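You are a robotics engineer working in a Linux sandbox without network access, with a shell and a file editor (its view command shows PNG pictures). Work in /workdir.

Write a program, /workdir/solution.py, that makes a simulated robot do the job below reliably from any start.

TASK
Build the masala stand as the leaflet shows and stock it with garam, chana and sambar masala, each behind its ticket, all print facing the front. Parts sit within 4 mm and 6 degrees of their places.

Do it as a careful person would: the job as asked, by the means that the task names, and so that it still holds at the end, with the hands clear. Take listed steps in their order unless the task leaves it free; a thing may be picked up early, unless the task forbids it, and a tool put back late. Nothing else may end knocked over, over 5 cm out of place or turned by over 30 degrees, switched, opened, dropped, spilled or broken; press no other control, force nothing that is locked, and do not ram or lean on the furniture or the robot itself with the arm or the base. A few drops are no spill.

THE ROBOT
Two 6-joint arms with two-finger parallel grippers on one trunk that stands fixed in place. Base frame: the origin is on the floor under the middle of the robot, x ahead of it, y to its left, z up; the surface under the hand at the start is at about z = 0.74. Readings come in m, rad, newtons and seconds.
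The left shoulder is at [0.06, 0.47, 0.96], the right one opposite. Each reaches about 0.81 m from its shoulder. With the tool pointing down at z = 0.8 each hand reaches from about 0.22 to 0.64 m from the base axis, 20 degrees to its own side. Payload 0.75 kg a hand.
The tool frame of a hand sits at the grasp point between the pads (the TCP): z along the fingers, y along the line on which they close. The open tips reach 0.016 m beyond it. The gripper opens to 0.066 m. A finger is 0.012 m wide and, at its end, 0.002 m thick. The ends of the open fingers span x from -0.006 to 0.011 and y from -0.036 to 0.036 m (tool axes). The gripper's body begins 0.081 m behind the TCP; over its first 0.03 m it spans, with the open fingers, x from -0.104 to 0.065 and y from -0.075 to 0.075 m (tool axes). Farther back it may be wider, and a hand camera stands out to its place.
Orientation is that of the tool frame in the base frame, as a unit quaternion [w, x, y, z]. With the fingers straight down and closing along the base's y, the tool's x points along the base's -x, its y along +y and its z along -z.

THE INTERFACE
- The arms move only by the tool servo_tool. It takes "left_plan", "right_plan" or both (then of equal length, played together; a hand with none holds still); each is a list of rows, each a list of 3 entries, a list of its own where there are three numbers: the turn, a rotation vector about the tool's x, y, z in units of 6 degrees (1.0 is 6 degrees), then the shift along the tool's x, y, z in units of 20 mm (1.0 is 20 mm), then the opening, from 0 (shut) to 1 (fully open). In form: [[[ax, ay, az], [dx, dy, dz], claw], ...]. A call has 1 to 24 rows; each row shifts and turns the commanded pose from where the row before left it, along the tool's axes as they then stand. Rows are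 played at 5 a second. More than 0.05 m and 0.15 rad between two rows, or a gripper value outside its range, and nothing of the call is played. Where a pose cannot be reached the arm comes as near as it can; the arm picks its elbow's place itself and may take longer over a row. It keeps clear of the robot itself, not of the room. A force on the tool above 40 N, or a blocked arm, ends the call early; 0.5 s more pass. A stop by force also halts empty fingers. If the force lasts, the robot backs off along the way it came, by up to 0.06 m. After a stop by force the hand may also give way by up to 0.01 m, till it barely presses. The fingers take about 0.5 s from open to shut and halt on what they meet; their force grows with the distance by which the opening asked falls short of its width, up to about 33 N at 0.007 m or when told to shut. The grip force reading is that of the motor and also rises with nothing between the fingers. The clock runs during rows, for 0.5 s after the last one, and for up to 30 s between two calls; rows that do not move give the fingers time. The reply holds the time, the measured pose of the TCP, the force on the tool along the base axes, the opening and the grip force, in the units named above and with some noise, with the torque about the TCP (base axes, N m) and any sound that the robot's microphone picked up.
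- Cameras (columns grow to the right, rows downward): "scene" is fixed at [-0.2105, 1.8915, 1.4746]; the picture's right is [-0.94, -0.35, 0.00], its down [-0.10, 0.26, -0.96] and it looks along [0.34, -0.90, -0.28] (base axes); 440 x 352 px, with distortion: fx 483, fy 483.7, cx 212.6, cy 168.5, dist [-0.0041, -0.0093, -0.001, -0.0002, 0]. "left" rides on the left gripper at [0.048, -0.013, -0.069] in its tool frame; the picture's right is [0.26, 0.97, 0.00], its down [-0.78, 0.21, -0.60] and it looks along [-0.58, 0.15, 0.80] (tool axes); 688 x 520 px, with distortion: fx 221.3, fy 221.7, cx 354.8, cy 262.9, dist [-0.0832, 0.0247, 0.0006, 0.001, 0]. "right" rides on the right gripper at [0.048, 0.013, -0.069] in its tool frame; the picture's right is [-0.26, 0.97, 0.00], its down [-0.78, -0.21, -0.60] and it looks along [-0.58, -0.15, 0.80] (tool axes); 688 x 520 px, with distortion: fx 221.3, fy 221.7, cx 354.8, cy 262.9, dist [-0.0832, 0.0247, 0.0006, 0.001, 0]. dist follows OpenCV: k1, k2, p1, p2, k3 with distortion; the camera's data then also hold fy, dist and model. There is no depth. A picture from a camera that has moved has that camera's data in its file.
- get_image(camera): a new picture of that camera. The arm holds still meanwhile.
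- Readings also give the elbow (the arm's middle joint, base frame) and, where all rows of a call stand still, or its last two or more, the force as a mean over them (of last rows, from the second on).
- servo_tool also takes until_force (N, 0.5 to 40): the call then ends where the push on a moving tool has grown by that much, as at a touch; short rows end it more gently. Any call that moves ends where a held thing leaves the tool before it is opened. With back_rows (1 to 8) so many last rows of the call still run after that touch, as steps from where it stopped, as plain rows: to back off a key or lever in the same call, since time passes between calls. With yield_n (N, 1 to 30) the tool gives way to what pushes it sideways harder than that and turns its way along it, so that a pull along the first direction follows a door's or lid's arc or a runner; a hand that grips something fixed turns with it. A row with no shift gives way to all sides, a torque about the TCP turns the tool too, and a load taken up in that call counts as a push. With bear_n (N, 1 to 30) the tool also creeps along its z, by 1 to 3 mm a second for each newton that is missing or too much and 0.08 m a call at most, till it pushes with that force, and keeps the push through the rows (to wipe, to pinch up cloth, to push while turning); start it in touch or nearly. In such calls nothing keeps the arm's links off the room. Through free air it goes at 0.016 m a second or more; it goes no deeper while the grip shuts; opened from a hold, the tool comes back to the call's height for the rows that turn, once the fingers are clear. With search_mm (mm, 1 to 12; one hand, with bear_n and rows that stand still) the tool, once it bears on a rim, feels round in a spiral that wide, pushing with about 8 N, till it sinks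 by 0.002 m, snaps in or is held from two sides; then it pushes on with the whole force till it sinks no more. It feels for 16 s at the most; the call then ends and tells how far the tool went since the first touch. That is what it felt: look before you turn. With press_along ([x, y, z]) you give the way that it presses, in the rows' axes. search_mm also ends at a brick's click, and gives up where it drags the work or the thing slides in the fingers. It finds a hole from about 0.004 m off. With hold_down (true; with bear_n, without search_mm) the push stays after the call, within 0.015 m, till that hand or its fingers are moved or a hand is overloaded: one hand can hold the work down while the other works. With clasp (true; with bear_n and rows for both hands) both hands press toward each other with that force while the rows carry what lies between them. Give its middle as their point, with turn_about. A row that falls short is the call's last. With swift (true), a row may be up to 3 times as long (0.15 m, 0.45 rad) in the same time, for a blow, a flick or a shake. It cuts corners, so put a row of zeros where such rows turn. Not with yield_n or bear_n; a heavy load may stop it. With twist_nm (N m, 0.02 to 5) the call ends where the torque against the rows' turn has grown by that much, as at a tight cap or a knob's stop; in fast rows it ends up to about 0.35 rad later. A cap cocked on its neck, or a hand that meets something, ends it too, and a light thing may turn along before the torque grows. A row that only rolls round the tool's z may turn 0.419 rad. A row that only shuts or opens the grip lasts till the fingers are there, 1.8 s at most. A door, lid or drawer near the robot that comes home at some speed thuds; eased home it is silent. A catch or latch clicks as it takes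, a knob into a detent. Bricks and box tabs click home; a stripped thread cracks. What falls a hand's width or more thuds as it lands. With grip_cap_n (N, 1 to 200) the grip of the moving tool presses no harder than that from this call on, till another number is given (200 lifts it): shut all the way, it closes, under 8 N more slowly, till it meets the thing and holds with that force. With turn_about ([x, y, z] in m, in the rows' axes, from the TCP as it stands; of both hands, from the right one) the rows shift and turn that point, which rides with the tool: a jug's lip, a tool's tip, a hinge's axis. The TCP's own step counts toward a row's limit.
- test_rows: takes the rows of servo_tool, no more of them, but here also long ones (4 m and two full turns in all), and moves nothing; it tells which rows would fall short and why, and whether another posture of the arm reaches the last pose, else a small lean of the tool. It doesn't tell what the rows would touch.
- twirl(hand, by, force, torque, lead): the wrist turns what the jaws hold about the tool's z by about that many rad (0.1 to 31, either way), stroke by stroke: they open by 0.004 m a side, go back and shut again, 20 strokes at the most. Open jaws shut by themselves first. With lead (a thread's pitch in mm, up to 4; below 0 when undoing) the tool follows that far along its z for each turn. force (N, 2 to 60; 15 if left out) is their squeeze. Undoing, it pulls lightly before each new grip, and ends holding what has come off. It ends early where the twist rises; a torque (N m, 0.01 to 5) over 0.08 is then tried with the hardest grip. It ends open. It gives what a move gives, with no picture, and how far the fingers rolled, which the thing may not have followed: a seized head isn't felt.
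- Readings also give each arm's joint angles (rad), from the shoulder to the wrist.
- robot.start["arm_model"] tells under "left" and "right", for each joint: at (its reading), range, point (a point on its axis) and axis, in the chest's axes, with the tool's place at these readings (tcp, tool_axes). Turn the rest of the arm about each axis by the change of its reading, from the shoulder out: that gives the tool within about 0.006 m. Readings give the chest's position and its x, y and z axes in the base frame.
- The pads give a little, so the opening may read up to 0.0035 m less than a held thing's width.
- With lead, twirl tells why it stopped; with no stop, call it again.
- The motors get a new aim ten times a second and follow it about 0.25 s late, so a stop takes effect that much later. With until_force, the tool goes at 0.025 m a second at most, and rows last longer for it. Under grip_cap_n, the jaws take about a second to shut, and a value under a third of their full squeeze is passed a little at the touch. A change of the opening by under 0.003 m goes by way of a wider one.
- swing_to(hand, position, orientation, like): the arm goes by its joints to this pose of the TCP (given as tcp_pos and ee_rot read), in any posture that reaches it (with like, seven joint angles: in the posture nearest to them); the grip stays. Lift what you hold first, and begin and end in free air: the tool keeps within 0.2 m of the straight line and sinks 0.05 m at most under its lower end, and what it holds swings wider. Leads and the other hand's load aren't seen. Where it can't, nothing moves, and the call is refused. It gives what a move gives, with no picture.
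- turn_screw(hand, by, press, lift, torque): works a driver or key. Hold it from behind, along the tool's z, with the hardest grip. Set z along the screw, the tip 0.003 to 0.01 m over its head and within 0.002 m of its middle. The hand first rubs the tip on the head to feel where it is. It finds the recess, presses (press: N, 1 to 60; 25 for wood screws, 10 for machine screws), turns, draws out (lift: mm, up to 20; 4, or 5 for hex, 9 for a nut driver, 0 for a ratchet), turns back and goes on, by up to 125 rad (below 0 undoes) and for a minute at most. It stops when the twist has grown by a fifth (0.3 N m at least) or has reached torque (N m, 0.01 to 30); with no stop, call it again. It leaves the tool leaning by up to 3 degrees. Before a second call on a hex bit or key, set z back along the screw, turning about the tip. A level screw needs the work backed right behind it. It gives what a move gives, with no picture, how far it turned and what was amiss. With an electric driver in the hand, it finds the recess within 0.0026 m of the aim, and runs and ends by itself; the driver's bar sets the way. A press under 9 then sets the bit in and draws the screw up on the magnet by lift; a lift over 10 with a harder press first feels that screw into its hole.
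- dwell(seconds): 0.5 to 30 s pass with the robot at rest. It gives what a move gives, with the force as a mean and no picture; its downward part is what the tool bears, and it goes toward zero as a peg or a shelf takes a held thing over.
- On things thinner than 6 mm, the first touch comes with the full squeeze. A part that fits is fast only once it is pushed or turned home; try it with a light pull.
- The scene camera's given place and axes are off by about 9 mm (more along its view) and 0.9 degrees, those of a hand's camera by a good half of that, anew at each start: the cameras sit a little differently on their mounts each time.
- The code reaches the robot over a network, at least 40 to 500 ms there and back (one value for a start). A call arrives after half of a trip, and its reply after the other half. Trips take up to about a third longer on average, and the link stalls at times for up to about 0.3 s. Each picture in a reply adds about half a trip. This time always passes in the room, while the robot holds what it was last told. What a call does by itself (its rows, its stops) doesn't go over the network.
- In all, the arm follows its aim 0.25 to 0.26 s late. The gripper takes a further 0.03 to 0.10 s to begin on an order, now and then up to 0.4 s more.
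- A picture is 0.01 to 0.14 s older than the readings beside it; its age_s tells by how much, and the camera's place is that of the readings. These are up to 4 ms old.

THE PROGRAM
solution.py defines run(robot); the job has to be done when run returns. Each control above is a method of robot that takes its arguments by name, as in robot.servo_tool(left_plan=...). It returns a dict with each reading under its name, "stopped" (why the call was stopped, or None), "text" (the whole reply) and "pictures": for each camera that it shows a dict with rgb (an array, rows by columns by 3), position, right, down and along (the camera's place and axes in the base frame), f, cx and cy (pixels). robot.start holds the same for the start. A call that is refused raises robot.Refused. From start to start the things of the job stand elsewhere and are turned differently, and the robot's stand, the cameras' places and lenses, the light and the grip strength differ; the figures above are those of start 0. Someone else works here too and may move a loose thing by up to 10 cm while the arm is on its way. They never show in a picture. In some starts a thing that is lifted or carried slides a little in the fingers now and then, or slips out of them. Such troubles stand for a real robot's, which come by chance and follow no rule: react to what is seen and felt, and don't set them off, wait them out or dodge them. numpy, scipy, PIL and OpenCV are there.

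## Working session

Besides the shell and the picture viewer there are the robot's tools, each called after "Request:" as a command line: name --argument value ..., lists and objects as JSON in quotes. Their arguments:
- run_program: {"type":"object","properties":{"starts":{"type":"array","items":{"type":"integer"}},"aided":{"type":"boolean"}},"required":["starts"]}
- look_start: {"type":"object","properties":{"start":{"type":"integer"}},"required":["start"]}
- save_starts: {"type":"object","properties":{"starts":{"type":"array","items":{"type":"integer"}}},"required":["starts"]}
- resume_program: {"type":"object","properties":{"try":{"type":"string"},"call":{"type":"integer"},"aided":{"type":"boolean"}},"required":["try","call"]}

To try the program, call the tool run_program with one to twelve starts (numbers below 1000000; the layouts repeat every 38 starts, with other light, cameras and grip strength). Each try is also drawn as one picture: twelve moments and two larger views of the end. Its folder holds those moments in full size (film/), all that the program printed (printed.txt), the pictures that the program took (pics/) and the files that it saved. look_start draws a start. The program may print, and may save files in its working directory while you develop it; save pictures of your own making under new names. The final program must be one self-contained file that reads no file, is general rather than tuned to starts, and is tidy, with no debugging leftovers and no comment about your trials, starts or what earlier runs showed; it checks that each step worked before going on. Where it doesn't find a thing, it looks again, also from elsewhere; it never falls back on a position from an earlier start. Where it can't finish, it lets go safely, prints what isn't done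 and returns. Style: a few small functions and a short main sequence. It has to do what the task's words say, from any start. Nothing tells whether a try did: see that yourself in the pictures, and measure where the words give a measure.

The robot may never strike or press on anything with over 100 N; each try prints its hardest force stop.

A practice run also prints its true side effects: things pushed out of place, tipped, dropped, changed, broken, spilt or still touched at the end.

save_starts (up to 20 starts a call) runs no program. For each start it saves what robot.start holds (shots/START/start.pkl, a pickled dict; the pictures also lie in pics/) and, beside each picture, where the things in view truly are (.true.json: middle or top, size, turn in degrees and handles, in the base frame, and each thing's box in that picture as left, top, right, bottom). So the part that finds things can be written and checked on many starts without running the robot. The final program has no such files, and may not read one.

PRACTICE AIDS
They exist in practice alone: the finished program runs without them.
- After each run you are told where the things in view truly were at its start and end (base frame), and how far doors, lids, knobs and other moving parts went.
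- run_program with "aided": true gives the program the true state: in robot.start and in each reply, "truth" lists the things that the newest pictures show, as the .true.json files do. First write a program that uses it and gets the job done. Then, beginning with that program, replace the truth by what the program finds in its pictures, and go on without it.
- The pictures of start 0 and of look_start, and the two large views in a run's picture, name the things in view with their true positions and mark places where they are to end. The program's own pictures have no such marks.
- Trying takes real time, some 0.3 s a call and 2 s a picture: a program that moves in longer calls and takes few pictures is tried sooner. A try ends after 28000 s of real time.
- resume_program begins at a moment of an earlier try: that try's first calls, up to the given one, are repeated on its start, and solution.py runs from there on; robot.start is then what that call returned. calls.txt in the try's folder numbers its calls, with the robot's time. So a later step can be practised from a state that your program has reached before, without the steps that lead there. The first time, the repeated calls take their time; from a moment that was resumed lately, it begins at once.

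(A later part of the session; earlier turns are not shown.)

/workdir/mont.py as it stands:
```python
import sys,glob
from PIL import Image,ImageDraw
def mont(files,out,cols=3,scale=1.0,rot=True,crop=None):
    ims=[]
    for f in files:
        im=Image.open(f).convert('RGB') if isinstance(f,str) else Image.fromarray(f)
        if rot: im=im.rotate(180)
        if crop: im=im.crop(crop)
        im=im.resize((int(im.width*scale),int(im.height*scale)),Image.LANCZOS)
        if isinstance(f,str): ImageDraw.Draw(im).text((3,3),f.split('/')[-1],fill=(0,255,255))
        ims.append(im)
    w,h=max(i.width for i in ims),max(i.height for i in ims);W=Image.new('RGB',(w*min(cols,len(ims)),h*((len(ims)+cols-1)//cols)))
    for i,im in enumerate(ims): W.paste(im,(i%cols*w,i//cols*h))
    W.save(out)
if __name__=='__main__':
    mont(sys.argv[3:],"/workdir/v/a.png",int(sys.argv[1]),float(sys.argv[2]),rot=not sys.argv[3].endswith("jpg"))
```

View /workdir/v/a.png

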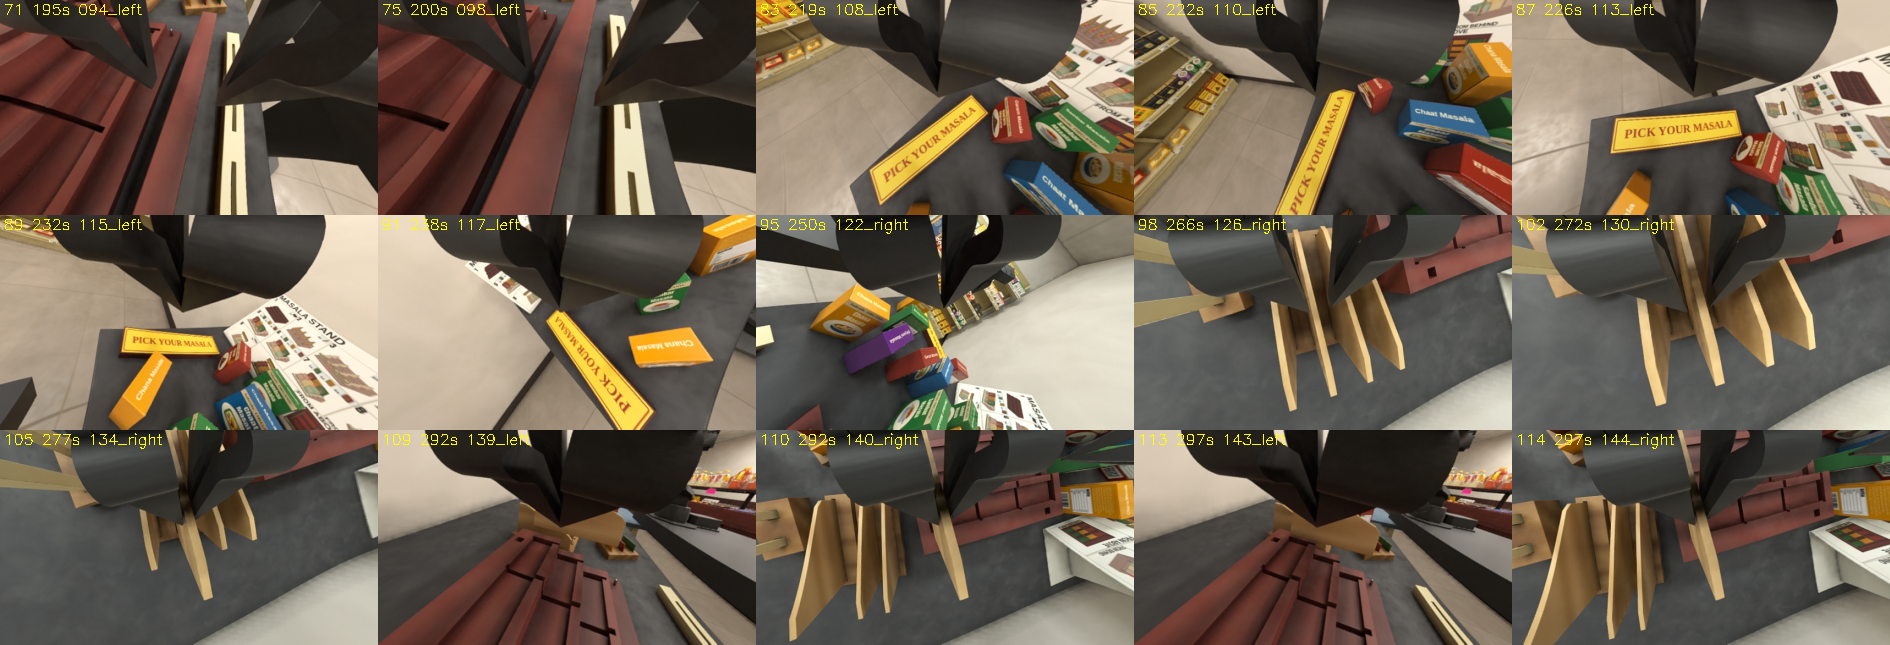

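Request:
run_program --starts '[318,321,326,304,310,336]'

```text
start 318: the program ran to its end; ended at 3265 s after 1479 calls; force stops 0; side effects: none; picture: runs/040_start318/film.png
truly, at the start (base frame, m): stepped stand base middle [0.629, 0.08, 0.78], turned -3.0 degrees; lane divider middle [0.621, -0.084, 0.802], turned -91.0 degrees; lane divider middle [0.62, -0.12, 0.802], turned -91.0 degrees; lane divider middle [0.62, -0.156, 0.802], turned -91.0 degrees; lane divider middle [0.619, -0.192, 0.802], turned -91.0 degrees; header post middle [0.529, -0.35, 0.838], turned -71.0 degrees; header post middle [0.576, -0.333, 0.838], turned -71.0 degrees; header sign middle [0.419, 0.05, 0.775], turned -93.0 degrees; ticket rail middle [0.339, 0.056, 0.75], turned -84.0 degrees; price ticket middle [0.369, -0.173, 0.767], turned -97.0 degrees; price ticket middle [0.408, -0.178, 0.767], turned -97.0 degrees; price ticket middle [0.329, -0.168, 0.767], turned -97.0 degrees; organic chana masala box middle [0.365, 0.312, 0.795], turned 91.0 degrees; organic garam masala box middle [0.398, 0.583, 0.795], turned 141.0 degrees; organic sambar masala box middle [0.403, 0.456, 0.795], turned -120.0 degrees; organic garam masala box middle [0.65, 0.516, 0.795], turned 171.0 degrees
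truly, at the end (base frame, m): stepped stand base middle [0.431, 0.139, 0.78], turned 1.0 degrees; lane divider middle [0.293, 0.138, 0.808], turned 1.0 degrees; lane divider middle [0.385, 0.141, 0.808], turned 1.0 degrees; lane divider middle [0.477, 0.141, 0.808], turned 1.0 degrees; lane divider middle [0.569, 0.144, 0.808], turned 1.0 degrees; header post middle [0.544, 0.246, 0.862], turned -179.0 degrees; header post middle [0.314, 0.242, 0.862], turned 91.0 degrees; header sign middle [0.429, 0.244, 0.97], turned 1.0 degrees; ticket rail middle [0.433, 0.033, 0.766], turned -179.0 degrees; price ticket middle [0.342, 0.03, 0.785], turned 1.0 degrees; price ticket middle [0.434, 0.031, 0.785], turned 1.0 degrees; price ticket middle [0.525, 0.034, 0.785], turned 1.0 degrees; organic garam masala box middle [0.34, 0.085, 0.817], turned 1.0 degrees; organic chana masala box middle [0.434, 0.085, 0.817], turned 1.0 degrees; organic sambar masala box middle [0.524, 0.087, 0.817], turned 1.0 degrees; organic chana masala box middle [0.43, 0.2, 0.867], turned 0.0 degrees
Stopped because the post is not to be seen. Not in place: post.

start 321: the program ran to its end; ended at 2999 s after 1403 calls; force stops 1, the hardest at 40 N; side effects: none; picture: runs/040_start321/film.png
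truly, at the start (base frame, m): stepped stand base middle [0.624, -0.037, 0.78], turned 178.0 degrees; lane divider middle [0.667, -0.216, 0.802], turned -93.0 degrees; lane divider middle [0.665, -0.252, 0.802], turned -93.0 degrees; lane divider middle [0.664, -0.288, 0.802], turned -93.0 degrees; lane divider middle [0.662, -0.324, 0.802], turned -93.0 degrees; header post middle [0.454, -0.366, 0.838], turned -99.0 degrees; header post middle [0.503, -0.374, 0.838], turned -99.0 degrees; header sign middle [0.411, 0.012, 0.775], turned -91.0 degrees; ticket rail middle [0.353, -0.016, 0.75], turned -89.0 degrees; price ticket middle [0.428, -0.26, 0.767], turned -86.0 degrees; price ticket middle [0.468, -0.257, 0.767], turned -86.0 degrees; price ticket middle [0.388, -0.262, 0.767], turned -86.0 degrees; organic chana masala box middle [0.339, 0.196, 0.795], turned 3.0 degrees; organic garam masala box middle [0.334, 0.293, 0.795], turned -97.0 degrees; organic sambar masala box middle [0.358, 0.494, 0.795], turned -139.0 degrees; organic garam masala box middle [0.481, 0.149, 0.795], turned 50.0 degrees
truly, at the end (base frame, m): stepped stand base middle [0.425, -0.029, 0.78], turned -179.0 degrees; lane divider middle [0.286, -0.032, 0.808], turned -179.0 degrees; lane divider middle [0.379, -0.031, 0.808], turned -179.0 degrees; lane divider middle [0.471, -0.03, 0.808], turned -179.0 degrees; lane divider middle [0.563, -0.028, 0.808], turned -179.0 degrees; header post middle [0.541, -0.132, 0.862], turned -179.0 degrees; header post middle [0.311, -0.136, 0.862], turned -89.0 degrees; header sign middle [0.425, -0.134, 0.97], turned -179.0 degrees; ticket rail middle [0.422, 0.077, 0.766], turned 1.0 degrees; price ticket middle [0.514, 0.078, 0.785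], turned -179.0 degrees; price ticket middle [0.422, 0.076, 0.785], turned -179.0 degrees; price ticket middle [0.329, 0.075, 0.785], turned -179.0 degrees; organic chana masala box middle [0.426, -0.033, 0.842], turned -179.0 degrees; organic garam masala box middle [0.513, 0.028, 0.817], turned -179.0 degrees; organic sambar masala box middle [0.33, 0.023, 0.817], turned -179.0 degrees; organic garam masala box middle [0.519, -0.089, 0.867], turned -179.0 degrees

start 326: the program ran to its end; ended at 3111 s after 1355 calls; force stops 0; side effects: none; picture: runs/040_start326/film.png
truly, at the start (base frame, m): stepped stand base middle [0.538, 0.08, 0.78], turned -90.0 degrees; lane divider middle [0.549, -0.127, 0.802], turned -83.0 degrees; lane divider middle [0.553, -0.163, 0.802], turned -83.0 degrees; lane divider middle [0.558, -0.198, 0.802], turned -83.0 degrees; lane divider middle [0.562, -0.234, 0.802], turned -83.0 degrees; header post middle [0.48, -0.341, 0.838], turned -61.0 degrees; header post middle [0.524, -0.317, 0.838], turned -61.0 degrees; header sign middle [0.354, 0.075, 0.775], turned -92.0 degrees; ticket rail middle [0.29, 0.146, 0.75], turned -93.0 degrees; price ticket middle [0.363, -0.168, 0.767], turned -90.0 degrees; price ticket middle [0.403, -0.168, 0.767], turned -90.0 degrees; price ticket middle [0.323, -0.168, 0.767], turned -90.0 degrees; organic chana masala box middle [0.298, 0.373, 0.795], turned 153.0 degrees; organic garam masala box middle [0.285, 0.507, 0.795], turned -91.0 degrees; organic sambar masala box middle [0.423, 0.568, 0.795], turned 114.0 degrees; organic garam masala box middle [0.46, 0.295, 0.795], turned -172.0 degrees
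truly, at the end (base frame, m): stepped stand base middle [0.377, 0.097, 0.78], turned -93.0 degrees; lane divider middle [0.376, 0.05, 0.808], turned -93.0 degrees; lane divider middle [0.381, 0.142, 0.808], turned -93.0 degrees; lane divider middle [0.385, 0.234, 0.808], turned -93.0 degrees; lane divider middle [0.372, -0.041, 0.808], turned -93.0 degrees; header post middle [0.476, -0.024, 0.862], turned 87.0 degrees; header post middle [0.488, 0.206, 0.862], turned 177.0 degrees; header sign middle [0.481, 0.091, 0.97], turned -93.0 degrees; ticket rail middle [0.271, 0.102, 0.766], turned 87.0 degrees; price ticket middle [0.276, 0.195, 0.785], turned -93.0 degrees; price ticket middle [0.27, 0.102, 0.785], turned -93.0 degrees; price ticket middle [0.266, 0.011, 0.785], turned -92.0 degrees; organic chana masala box middle [0.324, 0.101, 0.817], turned -93.0 degrees; organic garam masala box middle [0.387, 0.189, 0.842], turned -93.0 degrees; organic sambar masala box middle [0.319, 0.008, 0.817], turned -93.0 degrees; organic garam masala box middle [0.327, 0.19, 0.817], turned -93.0 degrees

start 304: the program ran to its end; ended at 2598 s after 1094 calls; force stops 0; side effects: none; picture: runs/040_start304/film.png
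truly, at the start (base frame, m): stepped stand base middle [0.579, -0.065, 0.78], turned -92.0 degrees; lane divider middle [0.576, -0.27, 0.802], turned -91.0 degrees; lane divider middle [0.575, -0.306, 0.802], turned -91.0 degrees; lane divider middle [0.575, -0.342, 0.802], turned -91.0 degrees; lane divider middle [0.574, -0.378, 0.802], turned -91.0 degrees; header post middle [0.434, -0.471, 0.838], turned -72.0 degrees; header post middle [0.482, -0.455, 0.838], turned -72.0 degrees; header sign middle [0.362, -0.059, 0.775], turned -101.0 degrees; ticket rail middle [0.292, -0.05, 0.75], turned -90.0 degrees; price ticket middle [0.34, -0.275, 0.767], turned -86.0 degrees; price ticket middle [0.38, -0.273, 0.767], turned -86.0 degrees; price ticket middle [0.3, -0.277, 0.767], turned -86.0 degrees; organic chana masala box middle [0.296, 0.165, 0.795], turned -133.0 degrees; organic garam masala box middle [0.298, 0.272, 0.795], turned -89.0 degrees; organic sambar masala box middle [0.33, 0.381, 0.795], turned -88.0 degrees; organic garam masala box middle [0.439, 0.216, 0.795], turned -88.0 degrees
truly, at the end (base frame, m): stepped stand base middle [0.377, -0.037, 0.78], turned -103.0 degrees; lane divider middle [0.411, 0.096, 0.808], turned -103.0 degrees; lane divider middle [0.347, -0.172, 0.808], turned -103.0 degrees; lane divider middle [0.369, -0.082, 0.808], turned -103.0 degrees; lane divider middle [0.39, 0.008, 0.808], turned -103.0 degrees; header post middle [0.453, -0.173, 0.862], turned 77.0 degrees; header post middle [0.506, 0.051, 0.862], turned 77.0 degrees; header sign middle [0.479, -0.061, 0.97], turned -103.0 degrees; ticket rail middle [0.275, -0.012, 0.766], turned -103.0 degrees; price ticket middle [0.296, 0.078, 0.785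], turned -104.0 degrees; price ticket middle [0.275, -0.012, 0.785], turned -104.0 degrees; price ticket middle [0.254, -0.101, 0.785], turned -103.0 degrees; organic chana masala box middle [0.382, -0.037, 0.842], turned -104.0 degrees; organic garam masala box middle [0.346, 0.065, 0.817], turned -104.0 degrees; organic sambar masala box middle [0.305, -0.115, 0.817], turned -103.0 degrees; organic garam masala box middle [0.403, 0.049, 0.842], turned -104.0 degrees

start 310: the program ran to its end; ended at 3317 s after 1438 calls; force stops 0; side effects: none; picture: runs/040_start310/film.png
truly, at the start (base frame, m): stepped stand base middle [0.556, -0.064, 0.78], turned -94.0 degrees; lane divider middle [0.559, -0.287, 0.802], turned -94.0 degrees; lane divider middle [0.556, -0.323, 0.802], turned -94.0 degrees; lane divider middle [0.554, -0.359, 0.802], turned -94.0 degrees; lane divider middle [0.552, -0.395, 0.802], turned -94.0 degrees; header post middle [0.482, -0.467, 0.838], turned -97.0 degrees; header post middle [0.531, -0.473, 0.838], turned -97.0 degrees; header sign middle [0.351, -0.08, 0.775], turned -95.0 degrees; ticket rail middle [0.273, -0.039, 0.75], turned -88.0 degrees; price ticket middle [0.343, -0.312, 0.767], turned -63.0 degrees; price ticket middle [0.378, -0.294, 0.767], turned -63.0 degrees; price ticket middle [0.307, -0.331, 0.767], turned -63.0 degrees; organic chana masala box middle [0.294, 0.213, 0.795], turned -175.0 degrees; organic garam masala box middle [0.29, 0.399, 0.795], turned -109.0 degrees; organic sambar masala box middle [0.375, 0.421, 0.795], turned -101.0 degrees; organic garam masala box middle [0.46, 0.221, 0.795], turned -86.0 degrees
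truly, at the end (base frame, m): stepped stand base middle [0.366, -0.061, 0.78], turned -91.0 degrees; lane divider middle [0.369, 0.077, 0.808], turned -91.0 degrees; lane divider middle [0.368, -0.015, 0.808], turned -91.0 degrees; lane divider middle [0.366, -0.107, 0.808], turned -91.0 degrees; lane divider middle [0.364, -0.199, 0.808], turned -91.0 degrees; header post middle [0.473, 0.052, 0.862], turned -91.0 degrees; header post middle [0.468, -0.178, 0.862], turned -91.0 degrees; header sign middle [0.471, -0.062, 0.97], turned -91.0 degrees; ticket rail middle [0.26, -0.058, 0.766], turned -91.0 degrees; price ticket middle [0.26, 0.034, 0.785], turned -91.0 degrees; price ticket middle [0.258, -0.058, 0.785], turned -91.0 degrees; price ticket middle [0.258, -0.149, 0.785], turned -92.0 degrees; organic chana masala box middle [0.312, -0.061, 0.817], turned -91.0 degrees; organic garam masala box middle [0.373, 0.032, 0.842], turned -91.0 degrees; organic sambar masala box middle [0.31, -0.153, 0.817], turned -91.0 degrees; organic garam masala box middle [0.313, 0.033, 0.817], turned -92.0 degrees
Stopped because no way is found to bring the post. Not in place: post, post.

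start 336: the program ran to its end; ended at 2640 s after 1116 calls; force stops 0; side effects: none; picture: runs/040_start336/film.png
truly, at the start (base frame, m): stepped stand base middle [0.53, 0.018, 0.78], turned -89.0 degrees; lane divider middle [0.517, -0.182, 0.802], turned -91.0 degrees; lane divider middle [0.516, -0.218, 0.802], turned -91.0 degrees; lane divider middle [0.516, -0.254, 0.802], turned -91.0 degrees; lane divider middle [0.515, -0.29, 0.802], turned -91.0 degrees; header post middle [0.655, -0.396, 0.838], turned -84.0 degrees; header sign middle [0.361, 0.088, 0.775], turned -92.0 degrees; ticket rail middle [0.277, 0.071, 0.75], turned -89.0 degrees; price ticket middle [0.337, -0.216, 0.767], turned -95.0 degrees; price ticket middle [0.377, -0.22, 0.767], turned -95.0 degrees; price ticket middle [0.298, -0.212, 0.767], turned -95.0 degrees; organic chana masala box middle [0.293, 0.375, 0.795], turned -39.0 degrees; organic garam masala box middle [0.57, 0.537, 0.795], turned -93.0 degrees; organic sambar masala box middle [0.387, 0.543, 0.795], turned -169.0 degrees; organic garam masala box middle [0.44, 0.311, 0.795], turned -97.0 degrees; organic chana masala box middle [0.425, 0.452, 0.795], turned -70.0 degrees
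truly, at the end (base frame, m): stepped stand base middle [0.36, 0.065, 0.78], turned -89.0 degrees; lane divider middle [0.363, 0.02, 0.808], turned -89.0 degrees; lane divider middle [0.361, 0.111, 0.808], turned -89.0 degrees; lane divider middle [0.364, -0.072, 0.808], turned -89.0 degrees; lane divider middle [0.36, 0.203, 0.808], turned -89.0 degrees; header post middle [0.466, -0.048, 0.862], turned -89.0 degrees; header post middle [0.463, 0.182, 0.862], turned 1.0 degrees; header sign middle [0.464, 0.065, 0.97], turned -89.0 degrees; ticket rail middle [0.255, 0.065, 0.766], turned -89.0 degrees; price ticket middle [0.253, 0.157, 0.785], turned -89.0 degrees; price ticket middle [0.255, 0.065, 0.785], turned -89.0 degrees; price ticket middle [0.256, -0.027, 0.785], turned -89.0 degrees; organic chana masala box middle [0.365, 0.066, 0.842], turned -89.0 degrees; organic garam masala box middle [0.306, 0.156, 0.817], turned -89.0 degrees; organic sambar masala box middle [0.367, -0.028, 0.842], turned -89.0 degrees; organic garam masala box middle [0.362, 0.157, 0.842], turned -89.0 degrees
```

```bash
cd /workdir; md5sum solution.py runs/040_start318/solution.py; python - <<'E'
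import numpy as np
for s,b,yaw,posts,sign in ((318,(.431,.139),1,[(.544,.246),(.314,.242)],(.429,.244)),(310,(.366,-.061),-91,[(.473,.052),(.468,-.178)],(.471,-.062))):
    a=np.radians(yaw);R=np.array([[np.cos(a),np.sin(a)],[-np.sin(a),np.cos(a)]])
    print(s,[(R@(np.array(p)-b)*1e3).round(0).tolist() for p in posts+[sign]])
E
python mont.py 2 0.75 runs/040_start318/film.png runs/040_start310/film.png; tail -n 45 runs/040_start318/calls.txt | cut -c1-40 | paste - - - - -; tail -n 30 runs/040_start310/calls.txt | cut -c1-40 | paste - - - - -
```

```text
240774143219ed5a3ba5661f0cfe4d53  solution.py
240774143219ed5a3ba5661f0cfe4d53  runs/040_start318/solution.py
318 [[115.0, 105.0], [-115.0, 105.0], [-0.0, 105.0]]
310 [[-115.0, 105.0], [115.0, 104.0], [-1.0, 105.0]]
1435 3141.8 s get_image	1436 3144.1 s servo_tool	1437 3144.3 s get_image	1438 3149.1 s servo_tool	1439 3149.2 s get_image
1440 3154.9 s servo_tool	1441 3156.3 s servo_tool	1442 3156.5 s get_image	1443 3161.3 s servo_tool	1444 3161.5 s get_image
1445 3173.1 s servo_tool	1446 3173.3 s get_image	1447 3175.3 s servo_tool	1448 3175.5 s get_image	1449 3181.1 s servo_tool
1450 3183.4 s servo_tool	1451 3183.6 s get_image	1452 3186.1 s servo_tool	1453 3186.3 s get_image	1454 3190.7 s servo_tool
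1455 3190.9 s get_image	1456 3196.5 s servo_tool	1457 3197.9 s servo_tool	1458 3198.1 s get_image	1459 3202.9 s servo_tool
1460 3203.0 s get_image	1461 3212.6 s servo_tool	1462 3212.8 s get_image	1463 3214.8 s servo_tool	1464 3215.0 s get_image
1465 3220.8 s servo_tool	1466 3223.1 s servo_tool	1467 3223.3 s get_image	1468 3226.3 s servo_tool	1469 3226.5 s get_image
1470 3230.1 s servo_tool	1471 3230.2 s get_image	1472 3235.8 s servo_tool	1473 3237.3 s servo_tool	1474 3237.5 s get_image
1475 3242.2 s servo_tool	1476 3242.4 s get_image	1477 3255.3 s servo_tool	1478 3259.6 s servo_tool	1479 3264.5 s servo_tool
1409 3208.5 s servo_tool	1410 3211.3 s servo_tool	1411 3211.4 s get_image	1412 3216.9 s servo_tool	1413 3217.9 s servo_tool
1414 3218.0 s get_image	1415 3223.5 s servo_tool	1416 3224.9 s servo_tool	1417 3225.0 s get_image	1418 3229.7 s servo_tool
1419 3229.8 s get_image	1420 3253.8 s servo_tool	1421 3259.3 s servo_tool	1422 3264.7 s servo_tool	1423 3268.3 s servo_tool
1424 3268.4 s get_image	1425 3274.3 s servo_tool	1426 3279.5 s servo_tool	1427 3279.6 s get_image	1428 3283.1 s servo_tool
1429 3283.1 s get_image	1430 3286.6 s servo_tool	1431 3286.7 s get_image	1432 3292.2 s servo_tool	1433 3293.0 s servo_tool
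1434 3293.1 s get_image	1435 3297.8 s servo_tool	1436 3297.8 s get_image	1437 3312.0 s servo_tool	1438 3316.6 s servo_tool
```

View /workdir/v/a.png

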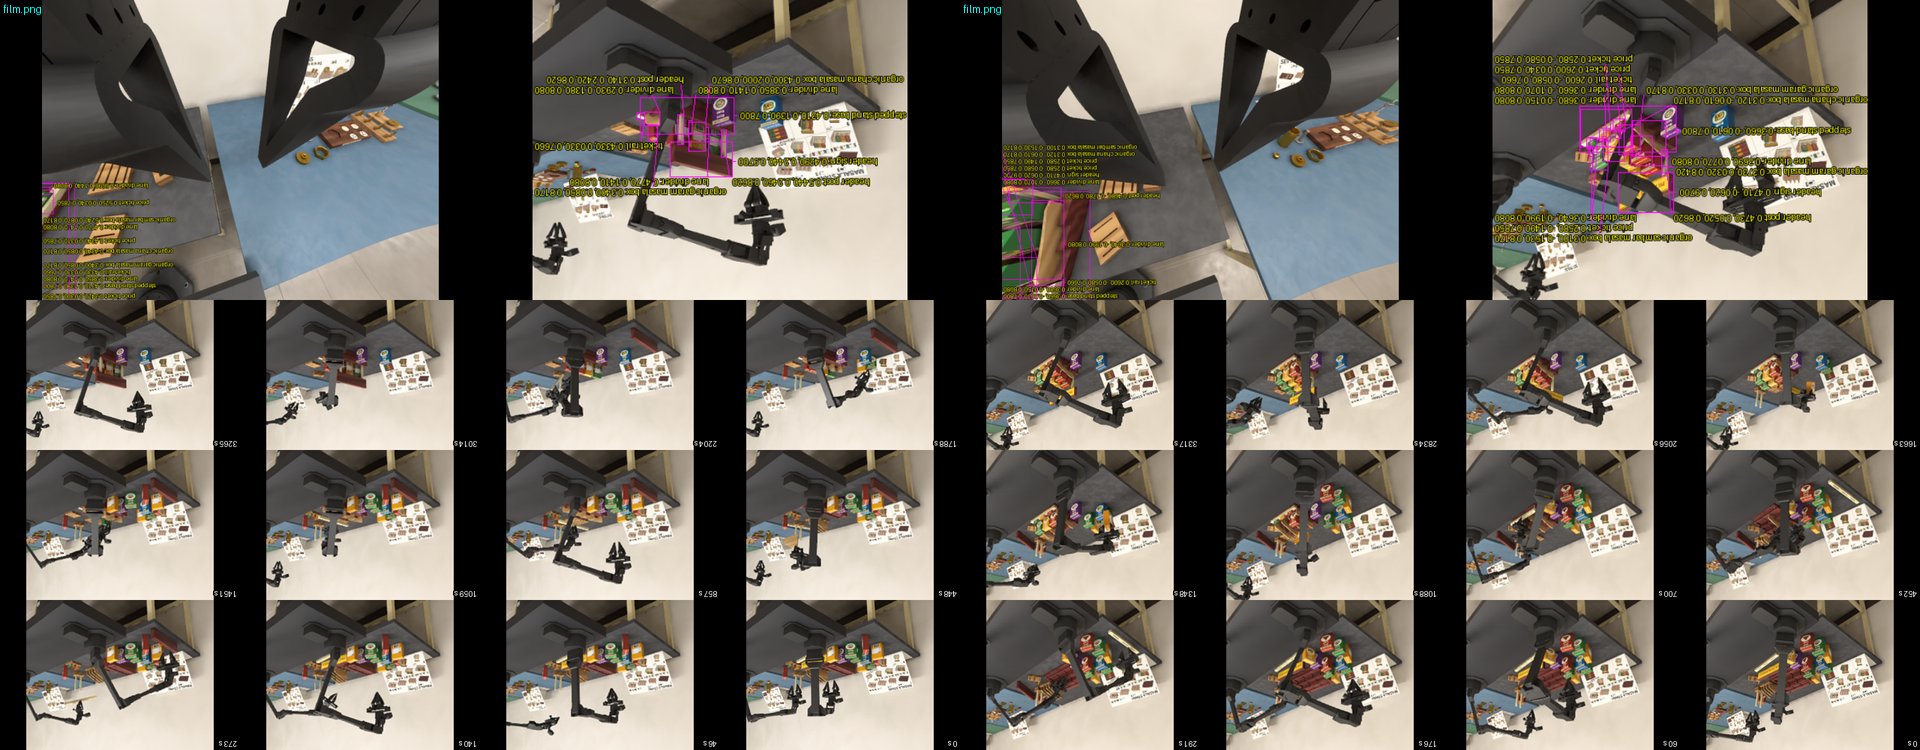

